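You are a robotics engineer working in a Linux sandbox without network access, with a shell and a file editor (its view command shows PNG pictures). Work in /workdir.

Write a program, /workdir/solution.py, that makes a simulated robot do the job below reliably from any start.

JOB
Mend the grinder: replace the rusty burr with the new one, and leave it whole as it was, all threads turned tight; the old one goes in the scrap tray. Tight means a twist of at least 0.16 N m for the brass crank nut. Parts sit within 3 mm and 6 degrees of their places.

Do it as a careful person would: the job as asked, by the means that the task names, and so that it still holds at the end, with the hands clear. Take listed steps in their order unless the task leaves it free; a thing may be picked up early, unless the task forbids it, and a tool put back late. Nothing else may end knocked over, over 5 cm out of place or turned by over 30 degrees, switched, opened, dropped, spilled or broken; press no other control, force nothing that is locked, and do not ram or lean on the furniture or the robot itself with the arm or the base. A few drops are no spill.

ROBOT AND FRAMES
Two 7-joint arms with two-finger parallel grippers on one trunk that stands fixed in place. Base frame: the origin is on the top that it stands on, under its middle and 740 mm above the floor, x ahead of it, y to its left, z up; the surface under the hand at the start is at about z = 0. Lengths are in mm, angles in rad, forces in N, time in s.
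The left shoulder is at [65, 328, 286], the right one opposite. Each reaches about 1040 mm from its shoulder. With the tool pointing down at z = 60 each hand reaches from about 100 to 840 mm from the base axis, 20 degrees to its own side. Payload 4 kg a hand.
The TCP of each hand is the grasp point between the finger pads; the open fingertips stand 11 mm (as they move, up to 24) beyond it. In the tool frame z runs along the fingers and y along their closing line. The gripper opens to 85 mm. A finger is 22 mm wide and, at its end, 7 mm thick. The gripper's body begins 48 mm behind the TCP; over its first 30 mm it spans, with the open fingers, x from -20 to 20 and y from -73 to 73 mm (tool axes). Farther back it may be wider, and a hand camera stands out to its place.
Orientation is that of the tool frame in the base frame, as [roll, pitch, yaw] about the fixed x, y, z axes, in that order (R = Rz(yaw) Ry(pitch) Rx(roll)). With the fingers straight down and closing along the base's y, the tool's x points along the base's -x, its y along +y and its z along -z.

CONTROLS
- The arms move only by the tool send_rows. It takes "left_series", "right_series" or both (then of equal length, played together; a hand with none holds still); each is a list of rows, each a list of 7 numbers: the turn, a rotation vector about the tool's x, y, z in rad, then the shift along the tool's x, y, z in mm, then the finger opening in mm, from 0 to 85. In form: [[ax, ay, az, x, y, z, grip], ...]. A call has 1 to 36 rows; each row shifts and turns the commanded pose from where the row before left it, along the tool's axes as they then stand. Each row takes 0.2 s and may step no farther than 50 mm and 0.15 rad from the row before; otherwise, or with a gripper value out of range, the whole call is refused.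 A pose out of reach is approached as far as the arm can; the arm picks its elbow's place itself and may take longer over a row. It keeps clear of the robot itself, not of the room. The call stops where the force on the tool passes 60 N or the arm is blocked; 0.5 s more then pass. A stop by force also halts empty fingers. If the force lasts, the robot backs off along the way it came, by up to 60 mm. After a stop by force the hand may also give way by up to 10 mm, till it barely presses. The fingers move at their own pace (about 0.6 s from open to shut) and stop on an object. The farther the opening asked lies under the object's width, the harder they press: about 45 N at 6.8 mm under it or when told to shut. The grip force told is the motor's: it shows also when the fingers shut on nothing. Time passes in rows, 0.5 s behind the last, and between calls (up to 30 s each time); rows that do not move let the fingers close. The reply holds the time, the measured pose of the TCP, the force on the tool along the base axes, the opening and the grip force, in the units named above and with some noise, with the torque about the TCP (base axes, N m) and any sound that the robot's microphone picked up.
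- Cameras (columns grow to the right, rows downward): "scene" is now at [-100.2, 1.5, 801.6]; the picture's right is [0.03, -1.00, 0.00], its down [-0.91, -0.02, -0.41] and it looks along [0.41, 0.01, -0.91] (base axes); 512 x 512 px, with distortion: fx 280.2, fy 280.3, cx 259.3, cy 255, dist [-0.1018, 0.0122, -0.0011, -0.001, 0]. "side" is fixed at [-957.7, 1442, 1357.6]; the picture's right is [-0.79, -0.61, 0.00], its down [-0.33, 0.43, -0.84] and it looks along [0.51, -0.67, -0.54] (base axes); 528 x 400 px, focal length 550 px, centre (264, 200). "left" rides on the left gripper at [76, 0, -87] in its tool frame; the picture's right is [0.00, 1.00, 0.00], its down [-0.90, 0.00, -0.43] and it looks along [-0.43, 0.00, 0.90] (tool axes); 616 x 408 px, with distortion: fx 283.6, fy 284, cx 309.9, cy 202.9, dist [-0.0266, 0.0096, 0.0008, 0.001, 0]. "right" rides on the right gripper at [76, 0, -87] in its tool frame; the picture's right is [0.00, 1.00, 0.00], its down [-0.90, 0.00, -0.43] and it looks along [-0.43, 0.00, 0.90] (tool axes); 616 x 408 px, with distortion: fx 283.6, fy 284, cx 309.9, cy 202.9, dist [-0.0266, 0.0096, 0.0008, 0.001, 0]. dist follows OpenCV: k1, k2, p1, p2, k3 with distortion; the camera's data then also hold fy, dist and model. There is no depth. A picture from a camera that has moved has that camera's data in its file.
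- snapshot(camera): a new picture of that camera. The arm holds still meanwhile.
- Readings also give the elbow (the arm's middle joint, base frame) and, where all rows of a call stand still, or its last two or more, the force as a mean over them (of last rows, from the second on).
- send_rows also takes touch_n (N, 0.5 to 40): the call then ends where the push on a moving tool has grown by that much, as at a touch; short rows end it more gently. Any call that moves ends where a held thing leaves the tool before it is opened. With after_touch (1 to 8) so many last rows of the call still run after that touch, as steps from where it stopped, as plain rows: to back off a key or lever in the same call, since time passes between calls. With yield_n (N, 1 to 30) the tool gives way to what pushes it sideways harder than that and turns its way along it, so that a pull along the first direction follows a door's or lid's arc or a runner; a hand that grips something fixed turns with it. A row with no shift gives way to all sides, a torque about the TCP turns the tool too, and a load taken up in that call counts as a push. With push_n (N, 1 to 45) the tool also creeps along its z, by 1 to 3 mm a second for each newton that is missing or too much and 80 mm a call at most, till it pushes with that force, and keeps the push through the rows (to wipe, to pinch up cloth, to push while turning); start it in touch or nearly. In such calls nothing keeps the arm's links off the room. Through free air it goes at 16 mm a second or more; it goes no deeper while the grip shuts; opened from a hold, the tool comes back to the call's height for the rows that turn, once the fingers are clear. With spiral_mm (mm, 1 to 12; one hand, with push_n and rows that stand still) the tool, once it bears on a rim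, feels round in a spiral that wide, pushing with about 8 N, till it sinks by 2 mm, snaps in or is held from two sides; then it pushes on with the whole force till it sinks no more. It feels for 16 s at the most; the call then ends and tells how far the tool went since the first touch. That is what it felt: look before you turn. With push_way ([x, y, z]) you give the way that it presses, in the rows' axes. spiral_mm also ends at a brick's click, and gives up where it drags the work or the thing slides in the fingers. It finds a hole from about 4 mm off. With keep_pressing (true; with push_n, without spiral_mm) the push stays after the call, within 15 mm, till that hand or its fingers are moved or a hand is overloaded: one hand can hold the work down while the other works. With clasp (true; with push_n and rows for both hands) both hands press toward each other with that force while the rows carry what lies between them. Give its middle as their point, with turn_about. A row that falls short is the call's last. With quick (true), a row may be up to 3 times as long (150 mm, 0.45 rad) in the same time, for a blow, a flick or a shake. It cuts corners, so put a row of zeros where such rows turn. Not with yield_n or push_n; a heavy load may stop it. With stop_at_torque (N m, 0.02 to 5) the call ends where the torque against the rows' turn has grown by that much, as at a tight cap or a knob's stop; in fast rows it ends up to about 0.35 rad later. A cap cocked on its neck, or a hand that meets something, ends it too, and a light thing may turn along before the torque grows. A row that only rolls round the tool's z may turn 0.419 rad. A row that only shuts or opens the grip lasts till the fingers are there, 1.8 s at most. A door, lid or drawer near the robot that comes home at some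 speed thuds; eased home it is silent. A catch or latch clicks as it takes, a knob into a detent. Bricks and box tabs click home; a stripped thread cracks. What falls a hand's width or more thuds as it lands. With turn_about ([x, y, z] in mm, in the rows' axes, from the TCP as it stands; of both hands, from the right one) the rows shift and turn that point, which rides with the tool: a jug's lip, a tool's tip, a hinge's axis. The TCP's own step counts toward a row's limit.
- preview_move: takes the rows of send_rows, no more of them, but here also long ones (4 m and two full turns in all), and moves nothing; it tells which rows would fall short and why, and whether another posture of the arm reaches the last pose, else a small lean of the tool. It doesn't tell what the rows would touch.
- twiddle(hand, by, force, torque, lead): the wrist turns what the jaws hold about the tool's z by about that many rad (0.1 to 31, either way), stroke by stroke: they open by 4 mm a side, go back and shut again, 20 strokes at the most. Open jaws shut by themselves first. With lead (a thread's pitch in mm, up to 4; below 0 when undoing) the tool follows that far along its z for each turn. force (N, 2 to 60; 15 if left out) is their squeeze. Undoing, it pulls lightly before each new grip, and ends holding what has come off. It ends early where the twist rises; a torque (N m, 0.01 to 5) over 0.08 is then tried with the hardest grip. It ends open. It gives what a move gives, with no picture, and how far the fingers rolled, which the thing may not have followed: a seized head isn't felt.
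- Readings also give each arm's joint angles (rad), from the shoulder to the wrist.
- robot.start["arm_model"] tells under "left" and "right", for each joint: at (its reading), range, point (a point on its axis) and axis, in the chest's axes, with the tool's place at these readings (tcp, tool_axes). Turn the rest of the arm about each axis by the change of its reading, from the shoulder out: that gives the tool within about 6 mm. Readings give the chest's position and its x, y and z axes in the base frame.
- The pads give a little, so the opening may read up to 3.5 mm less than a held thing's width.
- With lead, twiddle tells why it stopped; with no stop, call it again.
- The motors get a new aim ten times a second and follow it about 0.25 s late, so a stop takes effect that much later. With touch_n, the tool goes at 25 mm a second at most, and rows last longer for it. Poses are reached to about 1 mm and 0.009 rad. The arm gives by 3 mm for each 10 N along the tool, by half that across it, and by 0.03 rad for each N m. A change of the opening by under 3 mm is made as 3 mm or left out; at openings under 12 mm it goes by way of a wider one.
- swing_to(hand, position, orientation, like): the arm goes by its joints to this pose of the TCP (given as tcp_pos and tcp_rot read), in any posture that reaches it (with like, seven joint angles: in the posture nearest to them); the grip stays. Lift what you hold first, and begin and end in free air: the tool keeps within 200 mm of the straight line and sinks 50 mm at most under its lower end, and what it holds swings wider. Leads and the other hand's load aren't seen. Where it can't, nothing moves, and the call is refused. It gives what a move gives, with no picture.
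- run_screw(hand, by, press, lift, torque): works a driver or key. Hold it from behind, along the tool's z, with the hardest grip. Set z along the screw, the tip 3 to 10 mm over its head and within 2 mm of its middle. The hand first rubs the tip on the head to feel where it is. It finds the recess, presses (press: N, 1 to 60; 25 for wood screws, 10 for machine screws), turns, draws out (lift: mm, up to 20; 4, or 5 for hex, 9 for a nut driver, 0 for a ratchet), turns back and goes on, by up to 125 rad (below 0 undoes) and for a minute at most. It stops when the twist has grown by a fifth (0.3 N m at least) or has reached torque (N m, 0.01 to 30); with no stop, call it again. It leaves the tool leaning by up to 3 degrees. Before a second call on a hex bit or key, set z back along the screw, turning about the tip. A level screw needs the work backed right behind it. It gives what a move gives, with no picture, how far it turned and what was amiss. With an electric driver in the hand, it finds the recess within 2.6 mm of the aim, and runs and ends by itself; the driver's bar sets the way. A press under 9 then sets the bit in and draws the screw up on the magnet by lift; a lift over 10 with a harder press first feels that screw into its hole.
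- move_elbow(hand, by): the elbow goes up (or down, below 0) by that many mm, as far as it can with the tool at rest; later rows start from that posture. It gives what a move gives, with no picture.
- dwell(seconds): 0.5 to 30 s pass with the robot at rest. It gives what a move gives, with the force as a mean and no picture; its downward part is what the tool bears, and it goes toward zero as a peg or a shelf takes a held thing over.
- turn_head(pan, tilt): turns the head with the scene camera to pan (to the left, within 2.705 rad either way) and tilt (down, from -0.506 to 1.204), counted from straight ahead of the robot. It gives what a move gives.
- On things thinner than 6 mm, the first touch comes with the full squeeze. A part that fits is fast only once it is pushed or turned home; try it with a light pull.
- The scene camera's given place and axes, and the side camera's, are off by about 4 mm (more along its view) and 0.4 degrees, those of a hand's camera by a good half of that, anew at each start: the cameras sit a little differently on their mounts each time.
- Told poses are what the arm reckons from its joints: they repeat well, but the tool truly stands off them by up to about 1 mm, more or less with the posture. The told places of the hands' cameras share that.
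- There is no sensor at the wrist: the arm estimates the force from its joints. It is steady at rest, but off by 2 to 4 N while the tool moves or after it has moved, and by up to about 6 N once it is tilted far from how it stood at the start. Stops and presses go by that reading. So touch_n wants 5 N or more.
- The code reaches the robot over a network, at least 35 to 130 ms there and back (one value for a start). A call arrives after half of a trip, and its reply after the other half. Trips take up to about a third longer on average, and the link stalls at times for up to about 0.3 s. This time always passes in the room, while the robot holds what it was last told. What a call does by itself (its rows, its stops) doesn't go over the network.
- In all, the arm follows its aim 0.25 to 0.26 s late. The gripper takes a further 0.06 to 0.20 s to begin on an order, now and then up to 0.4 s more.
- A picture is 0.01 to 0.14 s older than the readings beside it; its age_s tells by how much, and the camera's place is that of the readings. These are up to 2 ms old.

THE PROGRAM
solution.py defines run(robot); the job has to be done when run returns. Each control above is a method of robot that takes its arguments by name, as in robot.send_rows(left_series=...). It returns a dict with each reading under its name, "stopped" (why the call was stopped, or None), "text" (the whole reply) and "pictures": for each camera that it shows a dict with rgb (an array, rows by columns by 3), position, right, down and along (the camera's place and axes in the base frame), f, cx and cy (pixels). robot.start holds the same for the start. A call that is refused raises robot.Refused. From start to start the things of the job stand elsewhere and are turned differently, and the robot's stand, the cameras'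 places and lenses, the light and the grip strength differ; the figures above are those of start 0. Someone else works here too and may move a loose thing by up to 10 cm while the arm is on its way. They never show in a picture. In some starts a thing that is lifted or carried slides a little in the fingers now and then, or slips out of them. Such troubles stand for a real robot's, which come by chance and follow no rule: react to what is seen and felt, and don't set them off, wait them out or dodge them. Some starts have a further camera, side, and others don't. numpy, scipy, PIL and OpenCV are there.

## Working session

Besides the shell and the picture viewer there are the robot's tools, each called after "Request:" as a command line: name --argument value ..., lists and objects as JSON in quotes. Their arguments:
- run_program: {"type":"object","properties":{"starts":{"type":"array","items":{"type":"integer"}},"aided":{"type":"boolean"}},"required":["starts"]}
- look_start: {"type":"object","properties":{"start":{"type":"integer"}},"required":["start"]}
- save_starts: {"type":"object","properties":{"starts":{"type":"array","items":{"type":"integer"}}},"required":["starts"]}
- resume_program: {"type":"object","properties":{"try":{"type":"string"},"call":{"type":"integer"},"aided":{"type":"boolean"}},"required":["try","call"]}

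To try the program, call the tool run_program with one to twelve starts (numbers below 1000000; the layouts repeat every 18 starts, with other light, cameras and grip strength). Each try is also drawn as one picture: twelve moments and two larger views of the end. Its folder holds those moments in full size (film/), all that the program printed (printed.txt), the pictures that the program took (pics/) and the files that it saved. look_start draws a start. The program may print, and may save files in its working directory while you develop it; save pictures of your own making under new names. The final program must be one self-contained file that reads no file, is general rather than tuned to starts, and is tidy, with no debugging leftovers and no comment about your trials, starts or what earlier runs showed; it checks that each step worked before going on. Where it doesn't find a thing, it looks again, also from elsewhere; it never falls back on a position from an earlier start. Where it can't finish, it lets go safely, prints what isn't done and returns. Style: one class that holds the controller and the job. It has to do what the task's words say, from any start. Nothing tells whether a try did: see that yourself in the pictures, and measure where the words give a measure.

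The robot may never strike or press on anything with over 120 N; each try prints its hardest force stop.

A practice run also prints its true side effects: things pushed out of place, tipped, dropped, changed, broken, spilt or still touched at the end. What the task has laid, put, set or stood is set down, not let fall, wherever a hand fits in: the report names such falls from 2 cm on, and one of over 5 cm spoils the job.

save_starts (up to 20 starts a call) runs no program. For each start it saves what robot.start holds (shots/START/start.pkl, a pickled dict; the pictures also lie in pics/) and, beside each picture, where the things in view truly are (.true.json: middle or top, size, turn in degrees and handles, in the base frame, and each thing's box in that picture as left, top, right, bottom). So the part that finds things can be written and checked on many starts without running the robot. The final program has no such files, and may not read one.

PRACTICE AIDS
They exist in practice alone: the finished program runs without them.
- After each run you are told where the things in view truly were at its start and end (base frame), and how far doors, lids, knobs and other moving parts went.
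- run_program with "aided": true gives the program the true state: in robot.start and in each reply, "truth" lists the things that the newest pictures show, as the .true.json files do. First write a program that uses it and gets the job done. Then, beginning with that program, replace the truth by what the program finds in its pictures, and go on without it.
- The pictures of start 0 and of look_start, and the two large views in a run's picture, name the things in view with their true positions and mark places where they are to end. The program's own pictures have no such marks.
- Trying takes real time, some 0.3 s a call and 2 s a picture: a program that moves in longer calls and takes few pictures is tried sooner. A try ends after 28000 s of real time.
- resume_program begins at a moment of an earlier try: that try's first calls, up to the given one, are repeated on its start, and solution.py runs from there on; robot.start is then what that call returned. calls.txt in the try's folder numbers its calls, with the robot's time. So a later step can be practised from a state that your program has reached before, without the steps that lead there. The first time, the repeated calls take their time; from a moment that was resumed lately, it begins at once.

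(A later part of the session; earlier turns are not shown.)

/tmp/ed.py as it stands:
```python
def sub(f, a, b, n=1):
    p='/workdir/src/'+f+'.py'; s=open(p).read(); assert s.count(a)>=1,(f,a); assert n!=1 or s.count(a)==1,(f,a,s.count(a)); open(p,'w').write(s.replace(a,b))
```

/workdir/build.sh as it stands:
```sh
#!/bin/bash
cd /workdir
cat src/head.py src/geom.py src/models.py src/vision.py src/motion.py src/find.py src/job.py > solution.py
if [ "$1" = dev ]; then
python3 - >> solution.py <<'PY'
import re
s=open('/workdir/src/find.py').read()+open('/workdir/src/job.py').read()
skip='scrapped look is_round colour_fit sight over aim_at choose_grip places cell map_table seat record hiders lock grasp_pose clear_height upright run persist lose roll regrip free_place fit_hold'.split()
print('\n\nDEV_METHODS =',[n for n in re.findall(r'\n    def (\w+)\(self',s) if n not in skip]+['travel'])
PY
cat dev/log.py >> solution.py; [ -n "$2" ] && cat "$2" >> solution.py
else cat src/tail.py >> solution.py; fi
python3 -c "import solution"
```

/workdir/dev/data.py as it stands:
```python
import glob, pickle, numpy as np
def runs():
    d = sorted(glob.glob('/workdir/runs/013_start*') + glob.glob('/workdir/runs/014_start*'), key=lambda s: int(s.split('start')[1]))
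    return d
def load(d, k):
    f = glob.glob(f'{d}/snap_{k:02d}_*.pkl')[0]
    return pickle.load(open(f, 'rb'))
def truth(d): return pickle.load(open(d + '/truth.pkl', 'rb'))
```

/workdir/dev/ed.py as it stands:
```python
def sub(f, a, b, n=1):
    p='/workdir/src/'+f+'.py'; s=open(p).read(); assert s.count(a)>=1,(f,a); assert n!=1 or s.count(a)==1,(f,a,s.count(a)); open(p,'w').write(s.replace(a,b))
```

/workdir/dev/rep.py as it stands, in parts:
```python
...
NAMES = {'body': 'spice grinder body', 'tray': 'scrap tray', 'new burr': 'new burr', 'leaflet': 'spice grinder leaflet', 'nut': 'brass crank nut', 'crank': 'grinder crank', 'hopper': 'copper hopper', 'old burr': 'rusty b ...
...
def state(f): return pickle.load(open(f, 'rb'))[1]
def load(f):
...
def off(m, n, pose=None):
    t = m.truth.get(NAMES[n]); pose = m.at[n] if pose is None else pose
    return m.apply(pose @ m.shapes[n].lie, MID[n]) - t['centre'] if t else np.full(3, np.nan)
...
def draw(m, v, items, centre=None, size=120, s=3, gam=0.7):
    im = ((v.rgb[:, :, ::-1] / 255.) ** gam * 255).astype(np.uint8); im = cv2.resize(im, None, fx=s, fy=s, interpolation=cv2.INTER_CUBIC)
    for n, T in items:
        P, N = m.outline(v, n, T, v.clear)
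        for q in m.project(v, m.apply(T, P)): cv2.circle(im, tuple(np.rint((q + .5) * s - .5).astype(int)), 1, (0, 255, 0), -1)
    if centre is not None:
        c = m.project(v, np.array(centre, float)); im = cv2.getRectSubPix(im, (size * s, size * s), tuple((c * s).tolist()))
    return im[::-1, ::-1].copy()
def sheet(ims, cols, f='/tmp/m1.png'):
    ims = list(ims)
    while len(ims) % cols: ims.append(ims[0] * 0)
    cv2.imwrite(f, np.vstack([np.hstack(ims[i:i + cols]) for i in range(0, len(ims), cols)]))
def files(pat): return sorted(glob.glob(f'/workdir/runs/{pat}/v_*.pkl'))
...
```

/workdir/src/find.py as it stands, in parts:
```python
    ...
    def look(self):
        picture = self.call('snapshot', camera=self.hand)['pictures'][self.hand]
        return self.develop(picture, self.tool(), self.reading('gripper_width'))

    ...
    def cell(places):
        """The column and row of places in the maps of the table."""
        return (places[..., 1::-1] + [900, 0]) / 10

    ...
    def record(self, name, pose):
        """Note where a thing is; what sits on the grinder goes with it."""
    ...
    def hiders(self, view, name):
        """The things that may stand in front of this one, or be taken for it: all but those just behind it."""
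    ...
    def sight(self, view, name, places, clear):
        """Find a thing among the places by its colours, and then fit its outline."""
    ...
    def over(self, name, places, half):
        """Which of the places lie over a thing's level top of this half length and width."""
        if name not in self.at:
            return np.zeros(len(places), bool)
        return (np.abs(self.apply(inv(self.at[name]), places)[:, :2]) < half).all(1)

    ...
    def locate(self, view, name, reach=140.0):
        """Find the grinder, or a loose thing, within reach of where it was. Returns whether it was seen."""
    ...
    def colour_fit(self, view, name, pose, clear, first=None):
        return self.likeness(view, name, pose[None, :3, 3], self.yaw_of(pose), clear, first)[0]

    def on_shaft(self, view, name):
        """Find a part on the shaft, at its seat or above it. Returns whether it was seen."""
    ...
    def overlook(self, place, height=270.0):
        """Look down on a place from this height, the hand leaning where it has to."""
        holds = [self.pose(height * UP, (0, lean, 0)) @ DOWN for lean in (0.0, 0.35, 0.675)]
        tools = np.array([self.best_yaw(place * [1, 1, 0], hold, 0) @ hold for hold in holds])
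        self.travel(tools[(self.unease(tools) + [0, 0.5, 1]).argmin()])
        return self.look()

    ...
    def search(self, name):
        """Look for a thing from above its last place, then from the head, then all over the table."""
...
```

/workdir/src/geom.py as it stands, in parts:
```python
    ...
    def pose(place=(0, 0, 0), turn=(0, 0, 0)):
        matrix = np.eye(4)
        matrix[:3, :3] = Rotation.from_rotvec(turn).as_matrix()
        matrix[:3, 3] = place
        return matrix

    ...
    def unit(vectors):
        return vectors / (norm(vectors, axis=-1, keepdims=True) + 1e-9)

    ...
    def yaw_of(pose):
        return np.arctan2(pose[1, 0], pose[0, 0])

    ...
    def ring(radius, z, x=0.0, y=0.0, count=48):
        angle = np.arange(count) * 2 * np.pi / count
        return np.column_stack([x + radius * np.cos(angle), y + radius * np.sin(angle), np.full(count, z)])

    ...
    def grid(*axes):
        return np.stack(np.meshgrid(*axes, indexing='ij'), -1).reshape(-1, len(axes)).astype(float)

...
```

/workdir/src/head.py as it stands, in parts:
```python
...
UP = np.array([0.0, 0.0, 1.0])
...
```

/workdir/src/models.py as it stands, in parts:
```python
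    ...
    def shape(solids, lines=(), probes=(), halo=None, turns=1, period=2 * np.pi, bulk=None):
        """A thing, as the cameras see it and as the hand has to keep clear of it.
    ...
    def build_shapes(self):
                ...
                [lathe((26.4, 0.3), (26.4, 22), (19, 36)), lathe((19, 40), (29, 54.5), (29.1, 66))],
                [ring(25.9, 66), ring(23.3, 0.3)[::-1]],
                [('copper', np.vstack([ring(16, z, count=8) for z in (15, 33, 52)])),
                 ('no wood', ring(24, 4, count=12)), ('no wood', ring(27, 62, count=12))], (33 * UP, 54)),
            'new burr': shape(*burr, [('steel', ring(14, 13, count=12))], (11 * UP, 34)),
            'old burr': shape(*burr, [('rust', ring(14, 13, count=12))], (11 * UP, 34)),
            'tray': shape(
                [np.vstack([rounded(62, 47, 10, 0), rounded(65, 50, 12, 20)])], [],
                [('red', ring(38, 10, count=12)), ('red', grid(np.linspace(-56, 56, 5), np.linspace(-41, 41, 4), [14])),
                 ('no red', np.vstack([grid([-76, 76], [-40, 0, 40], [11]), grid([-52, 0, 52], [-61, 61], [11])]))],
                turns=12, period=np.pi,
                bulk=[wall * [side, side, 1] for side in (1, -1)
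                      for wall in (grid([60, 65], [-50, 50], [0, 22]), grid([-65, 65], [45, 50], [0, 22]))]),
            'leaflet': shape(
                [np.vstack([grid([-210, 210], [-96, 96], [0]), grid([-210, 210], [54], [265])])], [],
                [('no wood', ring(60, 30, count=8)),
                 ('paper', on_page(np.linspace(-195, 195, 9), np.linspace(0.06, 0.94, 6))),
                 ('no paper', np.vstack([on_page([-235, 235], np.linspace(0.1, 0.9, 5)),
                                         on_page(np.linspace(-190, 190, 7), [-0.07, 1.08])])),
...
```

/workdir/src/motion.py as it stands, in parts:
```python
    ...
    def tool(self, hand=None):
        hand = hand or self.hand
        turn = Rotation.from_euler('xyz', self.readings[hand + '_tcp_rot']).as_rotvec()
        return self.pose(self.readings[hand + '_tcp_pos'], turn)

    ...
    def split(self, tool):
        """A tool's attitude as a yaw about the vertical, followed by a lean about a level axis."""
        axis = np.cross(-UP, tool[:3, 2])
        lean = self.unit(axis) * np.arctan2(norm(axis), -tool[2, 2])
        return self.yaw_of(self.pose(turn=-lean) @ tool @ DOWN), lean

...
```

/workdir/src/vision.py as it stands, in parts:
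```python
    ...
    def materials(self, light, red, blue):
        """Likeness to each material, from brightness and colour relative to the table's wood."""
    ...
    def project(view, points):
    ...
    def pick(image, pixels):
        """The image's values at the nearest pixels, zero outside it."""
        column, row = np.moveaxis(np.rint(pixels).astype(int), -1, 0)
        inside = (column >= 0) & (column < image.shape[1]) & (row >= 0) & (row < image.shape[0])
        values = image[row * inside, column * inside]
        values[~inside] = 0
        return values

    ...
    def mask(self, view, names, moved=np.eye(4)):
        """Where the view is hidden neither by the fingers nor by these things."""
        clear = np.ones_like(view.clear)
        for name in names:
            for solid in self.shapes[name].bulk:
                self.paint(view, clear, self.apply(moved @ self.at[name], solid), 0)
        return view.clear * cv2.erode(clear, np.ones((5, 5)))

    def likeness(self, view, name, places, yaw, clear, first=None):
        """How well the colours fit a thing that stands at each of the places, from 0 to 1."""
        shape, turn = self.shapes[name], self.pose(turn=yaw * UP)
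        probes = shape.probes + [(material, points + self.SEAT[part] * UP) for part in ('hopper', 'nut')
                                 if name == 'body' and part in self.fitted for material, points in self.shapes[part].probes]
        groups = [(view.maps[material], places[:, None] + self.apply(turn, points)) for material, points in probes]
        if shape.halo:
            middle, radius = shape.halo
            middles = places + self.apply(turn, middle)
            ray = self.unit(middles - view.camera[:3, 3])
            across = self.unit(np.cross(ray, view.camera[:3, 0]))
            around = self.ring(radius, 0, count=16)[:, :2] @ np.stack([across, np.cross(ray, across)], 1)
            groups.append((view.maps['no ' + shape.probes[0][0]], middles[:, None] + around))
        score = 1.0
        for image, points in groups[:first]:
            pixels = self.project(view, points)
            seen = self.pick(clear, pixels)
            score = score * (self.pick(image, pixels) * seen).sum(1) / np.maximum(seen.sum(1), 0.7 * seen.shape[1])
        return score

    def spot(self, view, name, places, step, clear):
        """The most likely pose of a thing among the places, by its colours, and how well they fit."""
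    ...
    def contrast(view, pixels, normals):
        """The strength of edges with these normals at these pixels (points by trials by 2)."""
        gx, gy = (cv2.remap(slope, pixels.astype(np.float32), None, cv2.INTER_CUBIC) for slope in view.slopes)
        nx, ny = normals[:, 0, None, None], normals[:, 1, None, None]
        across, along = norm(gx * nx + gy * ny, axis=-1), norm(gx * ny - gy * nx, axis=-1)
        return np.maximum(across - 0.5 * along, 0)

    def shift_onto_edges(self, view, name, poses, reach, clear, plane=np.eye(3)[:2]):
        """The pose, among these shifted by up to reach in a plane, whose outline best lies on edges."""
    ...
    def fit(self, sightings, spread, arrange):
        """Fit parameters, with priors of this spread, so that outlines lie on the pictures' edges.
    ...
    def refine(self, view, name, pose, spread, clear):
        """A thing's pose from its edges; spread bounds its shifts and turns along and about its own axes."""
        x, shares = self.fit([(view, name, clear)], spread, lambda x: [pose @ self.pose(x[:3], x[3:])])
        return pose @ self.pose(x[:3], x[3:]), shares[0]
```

```bash
cd /workdir; python3 - <<'E'
import sys; sys.path.insert(0,'/tmp')
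from ed import sub
sub('vision', """        if self.wood is None:
            ahead = self.grid(np.arange(150, 650, 10), np.arange(-250, 250, 10), [0])
            self.wood = np.median(self.pick(tone, self.project(view, ahead)), 0)
        wood, pixels = self.wood, tone[::3, ::3].reshape(-1, 3)
        for width in (0.13, 0.09, 0.06):
            alike = pixels[(np.abs(pixels - wood) < [0.7, width, 1.3 * width]).all(1)]
            wood = np.median(alike, 0) if len(alike) > 300 else wood
        view.maps = self.materials(*np.moveaxis(tone - wood, -1, 0))
        return view
""", """        view.maps = self.materials(*np.moveaxis(tone - self.wood_tone(view, tone), -1, 0))
        return view

    def wood_tone(self, view, tone):
        \"\"\"The brightness and colour that the table's wood has in this picture.\"\"\"
        if self.table is None:
            places = self.grid(np.arange(150, 650, 10), np.arange(-250, 250, 10), [0])
        else:
            places = self.places(10)
            places = places[self.pick(self.bare, self.cell(places)) > 20]
        pixels = self.project(view, places)
        pixels = pixels[self.pick(view.clear * self.mask(view, self.at), pixels) > 0]
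        if len(pixels) > 50:
            self.wood = np.median(self.pick(tone, pixels), 0)
        tones = tone[::3, ::3].reshape(-1, 3)
        for width in (0.13, 0.09, 0.06):
            alike = tones[(np.abs(tones - self.wood) < [0.7, width, 1.3 * width]).all(1)]
            self.wood = np.median(alike, 0) if len(alike) > 300 else self.wood
        return self.wood
""")
E
sed -i 's/view.clear \* self.mask(view, self.at), pixels/self.mask(view, self.at), pixels/' src/vision.py
cat > dev/evw.py <<'E'
exec(open('/workdir/dev/rep.py').read())
for d in sorted(glob.glob('/workdir/runs/'+sys.argv[1]+'_*')):
    res=[]
    for f in sorted(glob.glob(d+'/v_*.pkl'))[:45]:
        m,v=load(f)
        if m.table is None: continue
        cells=m.places(10); px=m.project(v,cells); ok=(m.pick(m.mask(v,m.at),px)>0)&(m.pick(m.bare,m.cell(cells))>20)
        res.append([ok.sum(), m.pick(v.maps['wood'],px)[ok].mean() if ok.any() else np.nan, *m.wood])
    res=np.array(res)
    print(d[-12:], 'n min',res[:,0].min(),'wood map min %.2f med %.2f'%(np.nanmin(res[:,1]),np.nanmedian(res[:,1])),'red %.2f..%.2f blue %.2f..%.2f light %.2f..%.2f'%(res[:,3].min(),res[:,3].max(),res[:,4].min(),res[:,4].max(),res[:,2].min(),res[:,2].max()))
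E
time python3 dev/evw.py 036
```

```text
/036_start36 n min 499.0 wood map min 0.91 med 1.00 red -0.08..-0.04 blue -0.17..-0.10 light 4.92..5.14
/036_start38 n min 0.0 wood map min 0.81 med 0.96 red 0.11..0.14 blue -0.27..-0.24 light 4.77..5.07
/036_start39 n min 320.0 wood map min 0.79 med 1.00 red 0.15..0.19 blue -0.30..-0.25 light 4.76..5.13
/036_start42 n min 341.0 wood map min 0.88 med 0.98 red 0.14..0.17 blue -0.34..-0.29 light 4.74..5.08
/036_start44 n min 285.0 wood map min 0.95 med 0.99 red 0.11..0.14 blue -0.26..-0.22 light 4.81..5.09
/036_start45 n min 0.0 wood map min 0.89 med 0.98 red 0.17..0.21 blue -0.36..-0.31 light 4.74..5.07
/036_start46 n min 0.0 wood map min 0.91 med 0.97 red 0.15..0.18 blue -0.33..-0.28 light 4.98..5.18
/036_start47 n min 271.0 wood map min 0.94 med 0.99 red 0.14..0.16 blue -0.23..-0.19 light 4.83..5.05
/036_start50 n min 0.0 wood map min 0.99 med 1.00 red 0.08..0.29 blue -0.32..-0.15 light 4.52..4.99
/036_start51 n min 0.0 wood map min 0.93 med 0.95 red 0.10..0.13 blue -0.31..-0.24 light 4.86..5.20
/036_start52 n min 47.0 wood map min 0.98 med 0.99 red 0.18..0.20 blue -0.32..-0.27 light 4.66..4.97
/036_start53 n min 344.0 wood map min 0.93 med 0.98 red 0.13..0.15 blue -0.28..-0.25 light 4.81..5.13
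real	0m34.828s
user	0m34.363s
sys	0m0.547s
```

```bash
cd /workdir; cat > /tmp/a.py <<'E'
exec(open('/workdir/dev/rep.py').read())
from collections import Counter
c=Counter()
for f in files('036_*'):
    if int(f[-7:-4])>45: continue
    m,v=load(f)
    if m.table is None: continue
    for n in m.at:
        fr=1-m.mask(v,[n]).sum()/v.clear.sum()
        if fr>0.6: c[n]+=1; print(f[-22:],n,round(float(fr),2), end='; ') if n!='idle hand' else None
print(c)
E
python3 /tmp/a.py
```

```text
Counter({'idle hand': 31})
```

```bash
cd /workdir; python3 - <<'E'
import sys; sys.path.insert(0,'/tmp')
from ed import sub
sub('vision', "self.mask(view, self.at), pixels", "self.mask(view, self.at.keys() - {'idle hand'}), pixels")
E
cat > dev/evl.py <<'E'
exec(open('/workdir/dev/rep.py').read())
import re, os
from multiprocessing import Pool
def jobs(run, names):
    out=[]
    for d in sorted(glob.glob('/workdir/runs/'+run+'_*')):
        if not os.path.exists(d+'/log.txt'): continue
        pic=None; seen=0
        for l in open(d+'/log.txt'):
            a=re.search(r'PIC (\d+)',l)
            if a: pic=int(a.group(1))
            a=re.search(r'> locate ([a-z ]+?)( inf| \d+)?$',l.rstrip())
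            if a and a.group(1) in names and pic<60: out.append((d+'/v_%03d.pkl'%pic,a.group(1),float(a.group(2) or 140)))
    return out
def one(job):
    f,n,reach=job; m,v=load(f)
    if n in m.fallen or NAMES[n] not in m.truth: return None
    if MOVE is not None:
        rng=np.random.default_rng(abs(hash(f))%1000); a=rng.uniform(0,6.3); d=rng.uniform(*MOVE)
        m.record(n,m.pose([d*np.cos(a),d*np.sin(a),0])@m.at[n])
    shares=[]; orig=m.refine
    def ref(*a):
        r=orig(*a); shares.append(round(float(r[1]),2)); return r
    m.refine=ref
    ok=m.locate(v,n,reach)
    return f[-21:-4],n,ok,float(norm(off(m,n)[:2])),shares,m.held,round(float(v.tool[2,3]))
MOVE=(float(sys.argv[3]),float(sys.argv[4])) if len(sys.argv)>3 else None
if __name__=='__main__':
    J=sum([jobs(r,sys.argv[2].split(',')) for r in sys.argv[1].split(',')],[])
    with Pool(2) as p: R=[r for r in p.map(one,J) if r]
    for n in sys.argv[2].split(','):
        rr=[r for r in R if r[1]==n]; good=[r for r in rr if r[2] and r[3]<4.5]
        print(n,len(rr),'good',len(good),'missed',sum(not r[2] for r in rr),'wrong',sum(r[2] and r[3]>=4.5 for r in rr),'share pct',np.percentile([max(r[4]) for r in good],[0,5,25,50]).round(2).tolist())
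        for r in [r for r in rr if r not in good][:14]: print('   ',r[0],r[2],'%.1f'%r[3],*r[4:])
E
time OMP_NUM_THREADS=1 python3 dev/evl.py 036 "tray,new burr,old burr,nut,crank,hopper,body"
```

```text
tray 58 good 33 missed 23 wrong 2 share pct [0.53, 0.55, 0.6, 0.77]
    036_start39/v_018 False 12.5 [0.35, 0.34] old burr 141
    036_start44/v_018 False 1.6 [0.47, 0.38] old burr 141
    036_start44/v_019 False 1.6 [0.41, 0.21] old burr 271
    036_start44/v_021 False 1.9 [0.59, 0.27] old burr 141
    036_start44/v_023 False 1.2 [0.68, 0.29] old burr 142
    036_start44/v_025 False 1.4 [0.79, 0.25] old burr 142
    036_start44/v_027 False 1.5 [0.76, 0.23] old burr 140
    036_start46/v_018 False 15.7 [0.29, 0.37] old burr 142
    036_start47/v_018 False 7.5 [0.5, 0.2] old burr 140
    036_start47/v_019 True 6.6 [0.57] old burr 270
    036_start47/v_020 False 6.6 [0.56, 0.33] old burr 140
    036_start47/v_021 False 6.6 [0.55, 0.15] old burr 270
    036_start47/v_022 False 6.6 [0.47, 0.49] old burr 271
    036_start47/v_023 False 6.6 [0.42] old burr 270
new burr 57 good 53 missed 3 wrong 1 share pct [0.57, 0.69, 0.76, 0.82]
    036_start50/v_042 False 5.3 [0.0, 0.09] None 270
    036_start50/v_043 False 5.3 [0.0, 0.16] None 270
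    036_start50/v_044 True 5.9 [0.84] None 269
    036_start50/v_053 False 5.3 [0.0, 0.16] None 270
old burr 11 good 11 missed 0 wrong 0 share pct [0.8, 0.81, 0.85, 0.86]
nut 30 good 30 missed 0 wrong 0 share pct [0.82, 0.82, 0.84, 0.88]
crank 35 good 34 missed 0 wrong 1 share pct [0.58, 0.65, 0.7, 0.74]
    036_start44/v_044 True 9.7 [0.29, 0.81] None 97
hopper 36 good 36 missed 0 wrong 0 share pct [0.64, 0.76, 0.8, 0.86]
body 232 good 223 missed 0 wrong 9 share pct [0.8, 0.85, 0.91, 0.96]
    036_start44/v_004 True 4.8 [0.87, 0.93] None 237
    036_start50/v_002 True 5.7 [0.19, 0.19, 0.94, 0.95] None 270
    036_start50/v_003 True 5.9 [0.89, 0.92] None 270
    036_start50/v_005 True 5.6 [0.91, 0.95] None 239
    036_start53/v_002 True 7.1 [0.18, 0.16, 0.88, 0.9] None 270
    036_start53/v_003 True 7.2 [0.87, 0.88] None 270
    036_start53/v_004 True 4.9 [0.8, 0.98] None 232
    036_start53/v_005 True 6.9 [0.73, 0.91] None 232
    036_start53/v_006 True 4.8 [0.42, 0.44, 0.94, 0.99] None 231
real	0m43.330s
user	1m18.130s
sys	0m6.061s
```

```bash
cd /workdir; cat > /tmp/a.py <<'E'
exec(open('/workdir/dev/rep.py').read())
ims=[]
for f in ('036_start39/v_018','036_start44/v_019','036_start46/v_018','036_start47/v_018','036_start47/v_022','036_start47/v_023'):
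    m,v=load('/workdir/runs/'+f+'.pkl'); t=m.truth['scrap tray']
    T=m.pose([*t['centre'][:2],0],np.radians(t['yaw'])*UP)
    print(f,t['centre'],t['yaw'],t.get('size'),m.at['tray'][:3,3],np.degrees(m.yaw_of(m.at['tray'])))
    ims.append(draw(m,v,[('tray',T)],centre=T[:3,3],size=200,s=2))
sheet(ims,3)
E
python3 /tmp/a.py
```

```text
036_start39/v_018 [604.0, -63.0, 11.0] 24.0 [130.0, 100.0, 22.0] [616.  -59.5   0. ] 18.75
036_start44/v_019 [660.0, -64.0, 11.0] -35.0 [130.0, 100.0, 22.0] [661.5 -63.5   0. ] 138.75
036_start46/v_018 [915.0, -80.0, 11.0] -22.0 [130.0, 100.0, 22.0] [927.5 -89.5   0. ] 161.25
036_start47/v_018 [703.0, -23.0, 11.0] 34.0 [130.0, 100.0, 22.0] [710.5 -22.8   0. ] 33.74999999999999
036_start47/v_022 [703.0, -23.0, 11.0] 34.0 [130.0, 100.0, 22.0] [706.  -17.2  -0.1] 32.61570856543844
036_start47/v_023 [703.0, -23.0, 11.0] 34.0 [130.0, 100.0, 22.0] [706.  -17.2  -0.1] 32.61570856543844
```

View /tmp/m1.png

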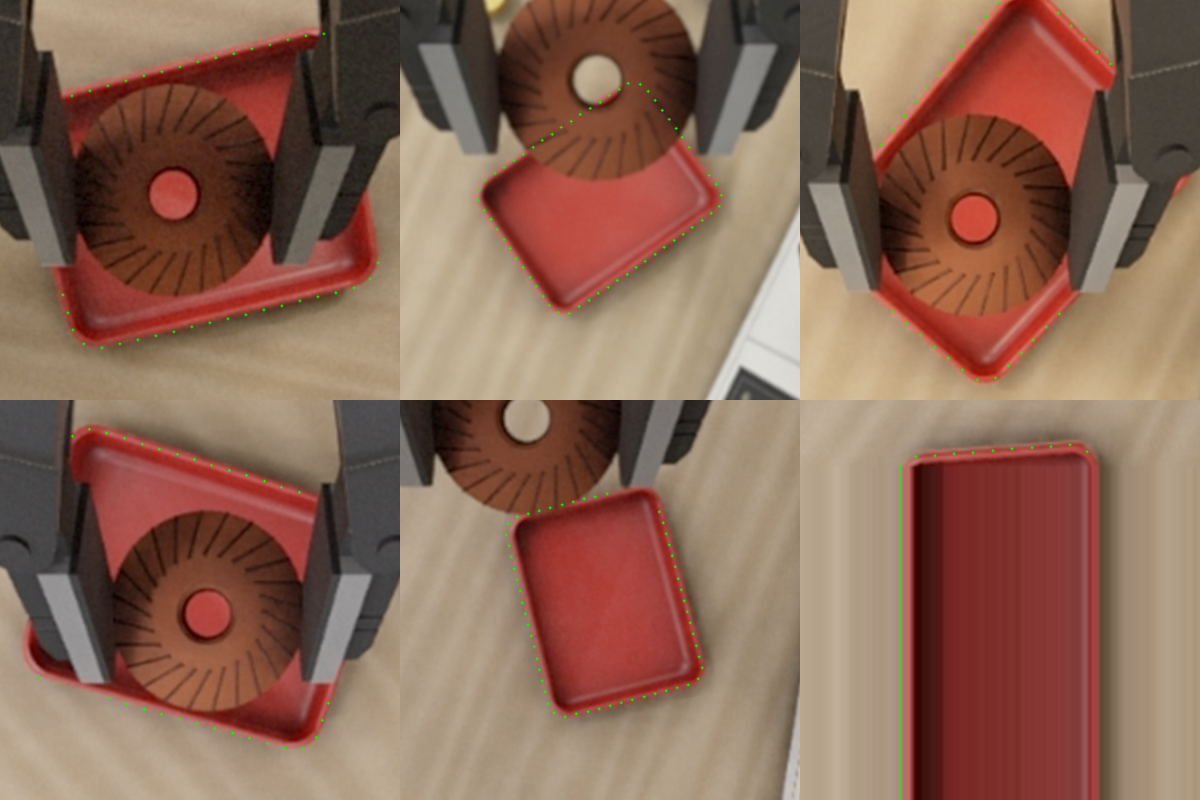

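```bash
cd /workdir; python3 - <<'E'
import sys; sys.path.insert(0,'/tmp')
from ed import sub
sub('vision', """            slopes=[cv2.Sobel(soft, cv2.CV_32F, *order) / 8 for order in ((1, 0), (0, 1))],
""", "")
sub('vision', """        view.maps = self.materials(""", """        view.slopes, view.colour_slopes = ([cv2.Sobel(image, cv2.CV_32F, *order) / 8 for order in ((1, 0), (0, 1))]
                                           for image in (soft, tone * np.float32([0, 50, 20])))
        view.maps = self.materials(""")
sub('vision', """    def contrast(view, pixels, normals):
        \"\"\"The strength of edges with these normals at these pixels (points by trials by 2).\"\"\"
        gx, gy = (cv2.remap(slope, pixels.astype(np.float32), None, cv2.INTER_CUBIC) for slope in view.slopes)
""", """    def contrast(view, name, pixels, normals):
        \"\"\"The strength of a thing's edges with these normals at these pixels (points by trials by 2).

        The tray's outline is told from the shading of its rim by colour alone.
        \"\"\"
        slopes = view.colour_slopes if name == 'tray' else view.slopes
        gx, gy = (cv2.remap(slope, pixels.astype(np.float32), None, cv2.INTER_CUBIC) for slope in slopes)
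""")
sub('vision', "self.contrast(view, self.project", "self.contrast(view, name, self.project")
sub('vision', "self.contrast(view, pixels[:", "self.contrast(view, name, pixels[:")
sub('find', """            return [other for other in others if other != 'old burr']
""", """            return [other for other in others if other != 'old burr' or self.held == other]
""")
sub('find', """        reach = 12 if name in ('body', 'tray', 'hopper', *self.fallen) else 8
""", """        reach = 24 if name == 'tray' else 12 if name in ('body', 'hopper', *self.fallen) else 8
""")
sub('find', """        elif share < 0.55 or share < 0.8 and self.colour_fit(view, name, pose, clear) < 0.1:
            pose, share = self.sight(view, name, places, clear)
""", """        elif share < 0.8:
            pose, share = max((pose, share), self.sight(view, name, places, clear), key=lambda fit: fit[1])
""")
E
export OMP_NUM_THREADS=1; python3 dev/evl.py 036 "tray"; python3 dev/evl.py 036 "tray" 5 25;  python3 dev/evl.py 036 "tray" 30 100
```

```text
tray 58 good 47 missed 9 wrong 2 share pct [0.54, 0.62, 0.76, 0.85]
    036_start39/v_018 False 12.5 [0.39, 0.4] old burr 141
    036_start42/v_018 False 8.9 [0.44, 0.34] old burr 141
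    036_start44/v_018 False 1.6 [0.27, 0.38] old burr 141
    036_start45/v_024 True 20.8 [0.67, 0.35] old burr 143
    036_start46/v_018 False 15.7 [0.35, 0.22] old burr 142
    036_start47/v_023 False 6.6 [0.34] old burr 270
    036_start47/v_024 False 6.6 [0.0] old burr 270
    036_start47/v_025 False 6.6 [0.0] old burr 270
    036_start47/v_026 False 6.6 [0.0] old burr 270
    036_start50/v_018 False 2.7 [0.46, 0.41] old burr 140
    036_start51/v_018 True 8.2 [0.64, 0.34] old burr 141
tray 58 good 31 missed 16 wrong 11 share pct [0.55, 0.67, 0.76, 0.8]
    036_start38/v_022 True 10.5 [0.71, 0.4] old burr 141
    036_start39/v_018 False 30.0 [0.0, 0.4] old burr 141
    036_start44/v_018 False 22.1 [0.18, 0.38] old burr 141
    036_start44/v_025 True 7.2 [0.76, 0.33] old burr 142
    036_start44/v_027 True 12.2 [0.57, 0.27] old burr 140
    036_start44/v_029 True 7.8 [0.77, 0.17] old burr 139
    036_start45/v_024 True 29.0 [0.54, 0.35] old burr 143
    036_start45/v_025 False 20.7 [0.0, 0.34] old burr 142
    036_start46/v_020 False 18.8 [0.4, 0.28] old burr 142
    036_start47/v_019 True 25.1 [0.26, 0.54] old burr 270
    036_start47/v_020 True 7.3 [0.79, 0.41] old burr 140
    036_start47/v_023 False 23.3 [0.0] old burr 270
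    036_start47/v_024 False 27.5 [0.0] old burr 270
    036_start47/v_025 False 26.2 [0.0] old burr 270
tray 58 good 24 missed 31 wrong 3 share pct [0.55, 0.68, 0.74, 0.81]
    036_start38/v_022 False 83.3 [0.0, 0.4] old burr 141
    036_start39/v_018 False 60.2 [0.0, 0.4] old burr 141
    036_start39/v_020 False 41.6 [0.32, 0.36] old burr 141
    036_start42/v_018 False 74.6 [0.0, 0.34] old burr 141
    036_start44/v_018 False 91.3 [0.0, 0.38] old burr 141
    036_start44/v_021 False 67.3 [0.0, 0.4] old burr 141
    036_start44/v_023 False 44.1 [0.0, 0.26] old burr 142
    036_start44/v_025 False 79.6 [0.0, 0.33] old burr 142
    036_start44/v_027 False 85.4 [0.0, 0.27] old burr 140
    036_start44/v_029 False 33.8 [0.0, 0.17] old burr 139
    036_start44/v_030 False 79.2 [0.0, 0.35] old burr 80
    036_start45/v_024 False 71.0 [0.01, 0.35] old burr 143
    036_start45/v_025 False 80.3 [0.0, 0.34] old burr 142
    036_start46/v_018 False 35.7 [0.16, 0.22] old burr 142
```

```bash
cd /workdir; python3 - <<'E'
import sys; sys.path.insert(0,'/tmp')
from ed import sub
sub('vision', """(self.pick(image, pixels) * seen).sum(1) / np.maximum(seen.sum(1), 0.7 * seen.shape[1])
""", """(self.pick(image, pixels) * seen).mean(1) / np.maximum(seen.mean(1), least_seen)
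""")
sub('vision', """        score = 1.0
""", """        score, least_seen = 1.0, 0.15 if name == 'tray' and self.held else 0.7
""")
sub('models', """                [('red', ring(38, 10, count=12)), ('red', grid(np.linspace(-56, 56, 5), np.linspace(-41, 41, 4), [14])),
                 ('no red', np.vstack([grid([-76, 76], [-40, 0, 40], [11]), grid([-52, 0, 52], [-61, 61], [11])]))],
""", """                [('red', ring(44, 12, count=24)), ('red', grid(np.linspace(-57, 57, 9), np.linspace(-42, 42, 7), [16])),
                 ('no red', np.vstack([grid([-75, 75], np.linspace(-45, 45, 7), [13]),
                                       grid(np.linspace(-60, 60, 9), [-60, 60], [13])]))],
""")
E
export OMP_NUM_THREADS=1; python3 dev/evl.py 036 "tray"; python3 dev/evl.py 036 "tray" 5 25;  python3 dev/evl.py 036 "tray" 30 100; ls dev
```

```text
tray 58 good 54 missed 4 wrong 0 share pct [0.54, 0.72, 0.81, 0.85]
    036_start47/v_023 False 6.6 [0.34, 0.44] old burr 270
    036_start47/v_024 False 6.6 [0.0] old burr 270
    036_start47/v_025 False 6.6 [0.0] old burr 270
    036_start47/v_026 False 6.6 [0.0] old burr 270
tray 58 good 49 missed 6 wrong 3 share pct [0.6, 0.71, 0.8, 0.85]
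    036_start44/v_029 True 12.4 [0.74, 0.7] old burr 139
    036_start44/v_030 True 8.3 [0.77, 0.58] old burr 80
    036_start46/v_021 False 10.6 [0.49, 0.0] old burr 80
    036_start47/v_019 True 6.7 [0.95] old burr 270
    036_start47/v_023 False 29.1 [0.0, 0.44] old burr 270
    036_start47/v_024 False 1.4 [0.0] old burr 270
    036_start47/v_025 False 20.5 [0.0] old burr 270
    036_start47/v_026 False 21.5 [0.0] old burr 270
    036_start47/v_036 False 8.0 [0.5, 0.46] old burr 270
tray 58 good 53 missed 5 wrong 0 share pct [0.58, 0.69, 0.79, 0.84]
    036_start47/v_023 False 65.3 [0.0, 0.44] old burr 270
    036_start47/v_024 False 67.9 [0.0] old burr 270
    036_start47/v_025 False 85.5 [0.0] old burr 270
    036_start47/v_026 False 77.4 [0.0] old burr 270
    036_start47/v_036 False 58.5 [0.0, 0.46] old burr 270
base.py
base2.py
cam.py
crk.py
data.py
drop.py
e1.py
e10.py
e11.py
e2.py
e3.py
e4.py
e5.py
e6.py
e7.py
e8.py
e9.py
ed.py
evl.py
evw.py
kin.py
lg.sh
log.py
mont.py
off.py
rep.py
res.py
sum.sh
t1.py
t2.py
t3.py
t4.py
t5.py
```

```bash
cd /workdir; export OMP_NUM_THREADS=1; python3 dev/evl.py 036 "new burr,old burr,nut,crank,hopper" 3 25;  python3 dev/evl.py 036 "new burr,old burr,nut,crank,hopper" 25 100; cat dev/off.py | head -40
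```

```text
new burr 57 good 53 missed 3 wrong 1 share pct [0.6, 0.68, 0.76, 0.82]
    036_start50/v_042 False 11.5 [0.0, 0.09] None 270
    036_start50/v_043 False 3.5 [0.0, 0.16] None 270
    036_start50/v_044 True 5.4 [0.84] None 269
    036_start50/v_053 False 8.6 [0.0, 0.16] None 270
old burr 11 good 11 missed 0 wrong 0 share pct [0.56, 0.58, 0.64, 0.67]
nut 30 good 30 missed 0 wrong 0 share pct [0.79, 0.79, 0.84, 0.87]
crank 35 good 34 missed 0 wrong 1 share pct [0.57, 0.64, 0.68, 0.75]
    036_start44/v_044 True 9.7 [0.09, 0.81] None 97
hopper 36 good 34 missed 2 wrong 0 share pct [0.64, 0.76, 0.8, 0.86]
    036_start38/v_033 False 12.3 [0.32, 0.24] None 137
    036_start38/v_034 False 14.8 [0.16, 0.13] None 85
new burr 57 good 53 missed 3 wrong 1 share pct [0.6, 0.68, 0.76, 0.82]
    036_start50/v_042 False 76.2 [0.0, 0.09] None 270
    036_start50/v_043 False 51.7 [0.0, 0.16] None 270
    036_start50/v_044 True 6.3 [0.05, 0.85] None 269
    036_start50/v_053 False 43.1 [0.0, 0.16] None 270
old burr 11 good 11 missed 0 wrong 0 share pct [0.52, 0.54, 0.6, 0.62]
nut 30 good 30 missed 0 wrong 0 share pct [0.79, 0.79, 0.84, 0.86]
crank 35 good 34 missed 0 wrong 1 share pct [0.57, 0.64, 0.68, 0.75]
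    036_start44/v_044 True 9.7 [0.14, 0.81] None 97
hopper 36 good 35 missed 1 wrong 0 share pct [0.63, 0.72, 0.8, 0.85]
    036_start38/v_033 False 28.6 [0.13, 0.24] None 137
import sys; sys.path.insert(0,'/workdir/dev')
from data import *
src=''.join(open(f'/workdir/src/{n}.py').read() for n in ('head','geom','models','vision'))
exec(src)
np.set_printoptions(precision=2,suppress=True,linewidth=200)
def new():
    m=Mender.__new__(Mender); m.shapes=m.build_shapes(); m.mount=np.eye(4); m.wood=None; m.at={}; m.fitted=['old burr','hopper','crank','nut']; return m
CT=np.array([[0,-.902,-.4316,76],[1,0,0,0],[0,-.4316,.902,-87],[0,0,0,1.]])
def dev(m,pr,w=85):
    p,r=pr
    if p['rgb'].shape[1]==512: v=m.develop(p); v.rgb=p['rgb']; return v
    C=m.pose(p['position']); C[:3,:3]=np.column_stack([p['right'],p['down'],p['along']])
    v=m.develop(p,C@np.linalg.inv(CT),w); v.rgb=p['rgb']; return v
def draw(m,v,items,centre=None,size=120,s=4,gam=0.7):
    im=((v.rgb[:,:,::-1]/255.)**gam*255).astype(np.uint8); im=cv2.resize(im,None,fx=s,fy=s,interpolation=cv2.INTER_CUBIC)
    for n,T in items:
        P,N=m.outline(v,n,T,v.clear)
        for q in m.project(v,m.apply(T,P)): cv2.circle(im,tuple(np.rint((q+.5)*s-.5).astype(int)),1,(0,255,0),-1)
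    if centre is not None:
        c=m.project(v,np.array(centre,float)); im=cv2.getRectSubPix(im,(size*s,size*s),tuple((c*s).tolist()))
    return im[::-1,::-1].copy()
def sheet(ims,cols,f='/tmp/m1.png'):
    ims=list(ims)
    while len(ims)%cols: ims.append(ims[0]*0)
    cv2.imwrite(f,np.vstack([np.hstack(ims[i:i+cols]) for i in range(0,len(ims),cols)]))
NAMES={'body':'spice grinder body','tray':'scrap tray','new burr':'new burr','leaflet':'spice grinder leaflet','nut':'brass crank nut','crank':'grinder crank','hopper':'copper hopper','old burr':'rusty burr'}
```

```bash
cd /workdir; grep -A12 "PIC 44$" runs/036_start44/log.txt | sed 's/  */ /g' | cut -c1-150; grep MOVED runs/036_start44/log.txt | tail -3;  cat > /tmp/a.py <<'E'
exec(open('/workdir/dev/rep.py').read())
ims=[]
for f,n in (('036_start38/v_033','hopper'),('036_start38/v_034','hopper')):
    m,v=load('/workdir/runs/'+f+'.pkl'); T=m.at[n]; clear=m.mask(v,m.hiders(v,n))
    print(f,[round(float(m.colour_fit(v,n,T,clear,k)),2) for k in (1,2,3,4)], m.hiders(v,n), m.spot(v,n,m.places(4),5,clear)[0][:3,3],T[:3,3])
    ims.append(draw(m,v,[(n,T)],s=1)); ims.append(cv2.cvtColor((np.dstack([v.maps['copper'],v.maps['wood']*.5,1-clear])*255).astype(np.uint8)[::-1,::-1],cv2.COLOR_RGB2BGR))
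sheet(ims,2)
E
python3 /tmp/a.py
```

```text
 490.7 #253 PIC 44
 490.7 > locate crank
 490.7 refine crank 0 share 0.29 [320.4 81.9 0.4] tilt 0.0 est-true [14.7 25.6 0.4] tilt 0
 490.7 spot crank 0 score 0.83 [306.3 63.6 0. ] est-true [1.4 6.8 0. ] tilt 0
 490.7 refine crank 0 share 0.81 [310.4 64.8 0.2] tilt 0.0 est-true [5. 8.3 0.2] tilt 0
 490.7 = True
 490.7 = False
 490.7 > travel
 492.2 !! MOVED grinder crank [288.0, 25.0, 20.0] -> [267.0, -31.0, 20.0] -117.0 0
 492.2 #254 send_ro 3 [298.7 42.1 96.9] w 34.0 F [0.1 0.6 0.8] q [ 0.6 0.7 -0.6 1.8 0.5 0.8 -0.4] ez 618 
 492.2 > find crank
 492.2 #255 PIC 45
 492.2 > locate crank
 490.7      !! MOVED grinder crank [299.0, 55.0, 20.0] -> [295.0, 43.0, 20.0] -119.0 0
 490.7      !! MOVED grinder crank [295.0, 43.0, 20.0] -> [288.0, 25.0, 20.0] -118.0 0
 492.2      !! MOVED grinder crank [288.0, 25.0, 20.0] -> [267.0, -31.0, 20.0] -117.0 0
036_start38/v_033 [0.75, 0.75, 0.75, 0.57] ['leaflet', 'old burr', 'crank', 'nut', 'new burr'] [ 486.2 -177.9    0. ] [ 454.6 -172.7    0.1]
036_start38/v_034 [0.74, 0.74, 0.74, 0.53] ['leaflet', 'old burr', 'crank', 'nut', 'new burr'] [ 486.8 -179.9    0. ] [ 454.4 -172.5    0.2]
```

View /tmp/m1.png

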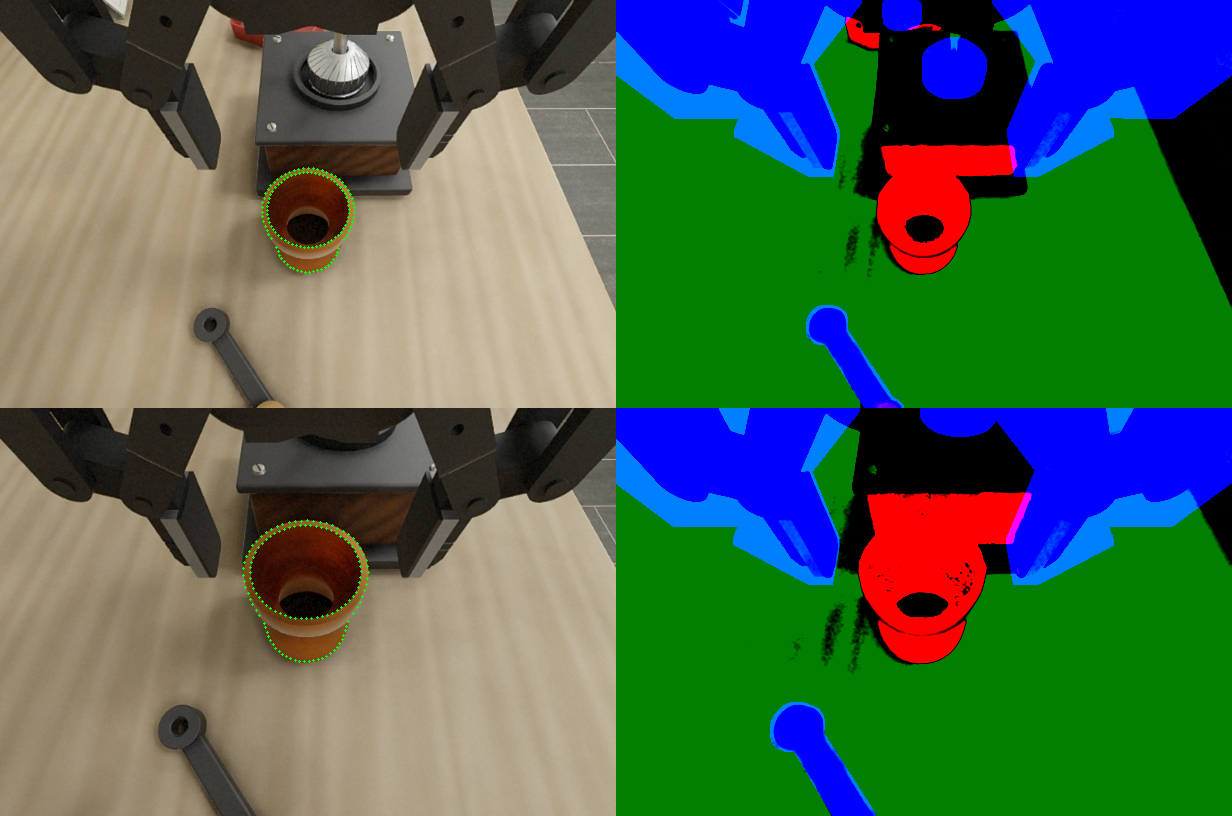

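```bash
cd /workdir; cat > /tmp/a.py <<'E'
exec(open('/workdir/dev/rep.py').read())
from multiprocessing import Pool
def one(f):
    st=state(f)
    if st['tool'] is None or st['crank_yaw'] is None or 'hopper' in st['fitted'] or st['held']: return []
    if int(f[-7:-4])>45: return []
    m,v=load(f); out=[]
    px=m.project(v,m.at['body'][:3,3]+[0,0,86])
    if m.pick(v.clear,px[None])[0]==0: return []
    for n in ('old burr','new burr'):
        t=m.truth.get(NAMES[n]); on=bool(t and norm(np.array(t['centre'])-m.at['body'][:3,3]-[0,0,86])<5)
        seat=m.at['body']@m.pose(75*UP); m.shapes[n]=m.lies[n][0]
        pose,share=m.refine(v,n,m.shift_onto_edges(v,n,[seat],0.7,v.clear),[0.5,0.5,0.2,1e-4,1e-4,1e-4],v.clear)
        out.append((n,on,round(float(share),2),round(float(m.colour_fit(v,n,pose,v.clear,1)),2),int(norm(v.camera[:3,3]-seat[:3,3])),int(np.degrees(np.arccos(m.unit(v.camera[:3,3]-seat[:3,3])[2]))),f[-19:-4]))
    return out
with Pool(2) as p: R=sum(p.map(one,files('036_*')),[])
for n in ('old burr','new burr'):
  for on in (True,False):
    rr=[r for r in R if r[0]==n and r[1]==on]
    rr.sort(key=lambda r:r[2] if on else -r[2]-r[3])
    print(n,on,len(rr),[r[2:6] for r in rr[:14]])
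E
OMP_NUM_THREADS=1 python3 /tmp/a.py
```

```text
old burr True 44 [(0.21, 0.58, 259, 16), (0.4, 0.92, 261, 16), (0.44, 0.93, 172, 44), (0.45, 0.88, 172, 43), (0.45, 0.87, 172, 44), (0.46, 0.87, 171, 44), (0.48, 0.92, 172, 44), (0.48, 1.0, 212, 0), (0.48, 0.94, 171, 44), (0.48, 0.85, 171, 44), (0.5, 0.88, 171, 43), (0.5, 1.0, 270, 56), (0.51, 0.92, 295, 14), (0.51, 0.92, 188, 45)]
old burr False 19 [(0.85, 0.0, 265, 0), (0.82, 0.0, 271, 0), (0.8, 0.0, 264, 0), (0.76, 0.0, 260, 0), (0.75, 0.0, 269, 0), (0.74, 0.0, 266, 0), (0.71, 0.0, 268, 0), (0.68, 0.0, 204, 47), (0.67, 0.0, 239, 50), (0.66, 0.0, 229, 51), (0.62, 0.0, 277, 56), (0.59, 0.0, 265, 0), (0.57, 0.0, 263, 0), (0.54, 0.0, 205, 41)]
new burr True 12 [(0.54, 0.6, 205, 41), (0.57, 1.0, 263, 0), (0.59, 1.0, 265, 0), (0.62, 0.8, 277, 56), (0.67, 0.89, 239, 50), (0.71, 1.0, 268, 0), (0.74, 1.0, 266, 0), (0.75, 1.0, 269, 0), (0.76, 1.0, 260, 0), (0.8, 1.0, 264, 0), (0.82, 1.0, 271, 0), (0.85, 1.0, 265, 0)]
new burr False 51 [(0.47, 0.92, 329, 32), (0.45, 0.94, 810, 24), (0.44, 0.92, 307, 25), (0.68, 0.64, 204, 47), (0.66, 0.6, 229, 51), (0.25, 0.92, 306, 24), (0.44, 0.57, 428, 49), (0.98, 0.0, 268, 0), (0.98, 0.0, 265, 0), (0.96, 0.0, 265, 0), (0.96, 0.0, 271, 0), (0.93, 0.0, 259, 0), (0.93, 0.0, 265, 0), (0.88, 0.0, 264, 0)]
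```

```bash
cd /workdir; python3 - <<'E'
import sys; sys.path.insert(0,'/tmp')
from ed import sub
sub('find', """        if share < (0.68 if name == 'hopper' else 0.5) or colour < 0.3 and share < 0.7:
            return False
""", """        enough = 0.7 if colour < 0.3 else {'hopper': 0.68, 'old burr': 0.2}.get(name, 0.5)
        if share < enough:
            return False
""")
sub('find', """        in_tray, on_plate = self.over('tray', places, (58, 43)), self.over('body', places, 60)
""", """        places = places[~self.over('body', places, 24)]
        in_tray, on_plate = self.over('tray', places, (58, 43)), self.over('body', places, 60)
""")
sub('find', """            view = self.overlook(self.at['body'][:3, 3], 235)
            if self.locate(view, 'body') and self.on_shaft(view, name):
                return
""", """            for look in (self.look, lambda: self.overlook(self.at['body'][:3, 3], 235)):
                view = look()
                if self.locate(view, 'body') and self.on_shaft(view, name):
                    return
""")
E
sed -i 's/skip=.scrapped look/skip='"'"'wood_tone scrapped look/' build.sh; ./build.sh dev
n=$(grep -n "arm fell short" runs/036_start50/log.txt | head -1 | cut -d: -f1); sed -n "$((n-22)),$((n+25))p" runs/036_start50/log.txt | sed 's/  */ /g' | cut -c1-190;
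```

```text
 511.3 = False
 511.3 > glance new burr
 511.3 > overlook
 511.3 > travel
 514.0 #244 send_ro 8 [510.5 509.9 269.4] w 62.0 F [-0.8 1.5 -1.2] q [-2.9 -0.7 -2. 1.4 -0.6 1.5 0.6] ez 612 
 514.0 #245 PIC 44
 514.0 > locate new burr inf
 514.0 refine new burr 0 share 0.84 [157.2 202.6 0.1] tilt 0.0 est-true [-4.8 -3.4 0.1] tilt 0
 514.0 = True
 514.0 = True
 514.0 = False
 514.0 > travel
 519.9 #246 send_ro 26 [162.1 203.3 269.8] w 62.0 F [-1.4 2.8 -1.4] q [-2.4 -0.2 -2.6 2.1 -0.3 1.6 2.9] ez 701 
 527.3 #247 send_ro 18 12 [161.5 203. 97.1] w 62.0 F [-0.3 3.2 -2.1] q [-2.8 -0.6 -3.1 2.3 -0.3 0.9 3.1] ez 641 
 527.3 > find new burr
 527.3 #248 PIC 45
 527.3 > locate new burr
 527.3 refine new burr 0 share 0.87 [160.9 204.7 0.3] tilt 0.0 est-true [-1.1 -1.3 0.3] tilt 0
 527.3 = True
 527.3 = True
 528.1 #249 send_ro 1 [166.3 205.6 97.4] w 62.0 F [ 0.6 3.7 -0.2] q [-2.8 -0.6 -3. 2.3 -0.3 1. 3.1] ez 642 
 529.2 #250 send_ro 6 8 [166.2 205.2 89.6] w 62.0 F [-0.6 4. -1. ] q [-2.8 -0.6 -3. 2.3 -0.4 0.9 3.1] ez 636 left hand out of reach, approached as far as the arm can: row 2 (row 2: joint 3, 
 529.2 !! RAISED Setback the arm fell short of its aim
 529.2 > recover
 530.3 #251 send_ro 1 [166.3 205.2 89.5] w 73.9 F [-0.4 4.1 -1.1] q [-2.8 -0.6 -3. 2.3 -0.4 0.9 3.1] ez 636 
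 536.9 #252 send_ro 19 15 [167.9 205.4 239.9] w 73.9 F [-0.3 3.2 -0.5] q [-2.5 -0.2 -2.6 2.1 -0.3 1.5 3. ] ez 695 
 536.9 > install new burr
 536.9 > take new burr
 536.9 > approach new burr
 537.9 #253 send_ro 1 [167.4 205.4 239.8] w 62.0 F [-0.2 4.2 -1.4] q [-2.5 -0.2 -2.6 2.1 -0.3 1.5 3. ] ez 694 
 537.9 > travel
 545.7 #254 send_ro 36 [163. 202.1 239.5] w 62.0 F [-0.2 0.3 -0.1] q [-1.6 -0. -2.5 2.1 0.1 1.3 -0.4] ez 706 
 551.5 #255 send_ro 26 [159.9 200.1 239.7] w 62.0 F [-0.6 -1.2 0.1] q [-1.2 -0.2 -2.5 2.1 0.2 1.4 -2.6] ez 692 
 557.7 #256 send_ro 15 12 [159.2 200.8 97.8] w 62.0 F [-2.1 -1.9 0.4] q [-1.3 -0.6 -2.5 2.3 0.1 0.9 -2.5] ez 621 
 557.7 > find new burr
 557.7 #257 PIC 46
 557.7 > locate new burr
 557.7 refine new burr 0 share 0.88 [160.2 204. 0.6] tilt 0.0 est-true [-1.8 -2. 0.6] tilt 0
 557.7 = True
 557.7 = True
 558.5 #258 send_ro 1 [159.3 198.9 98.1] w 62.0 F [-0.5 -1.8 0.9] q [-1.3 -0.6 -2.5 2.3 0.1 0.9 -2.5] ez 621 
 561.1 #259 send_ro 6 8 [158.5 199.5 47.7] w 62.0 F [-2.4 0.1 0.6] q [-1.3 -0.8 -2.5 2.3 -0. 0.7 -2.5] ez 575 
 561.8 #260 send_ro 1 [158.4 199.3 45.7] w 62.0 F [-1.9 -1.9 0. ] q [-1.3 -0.8 -2.5 2.3 -0. 0.7 -2.5] ez 574 
 561.8 > find new burr 2.5
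 561.8 #261 PIC 47
 561.8 > locate new burr
 561.8 refine new burr 0 share 0.77 [160.5 204.3 1.4] tilt 0.0 est-true [-1.5 -1.7 1.4] tilt 0
 561.8 spot new burr 0 score 0.18 [160.8 169.8 0. ] est-true [ -1.2 -36.2 0. ] tilt 0
```

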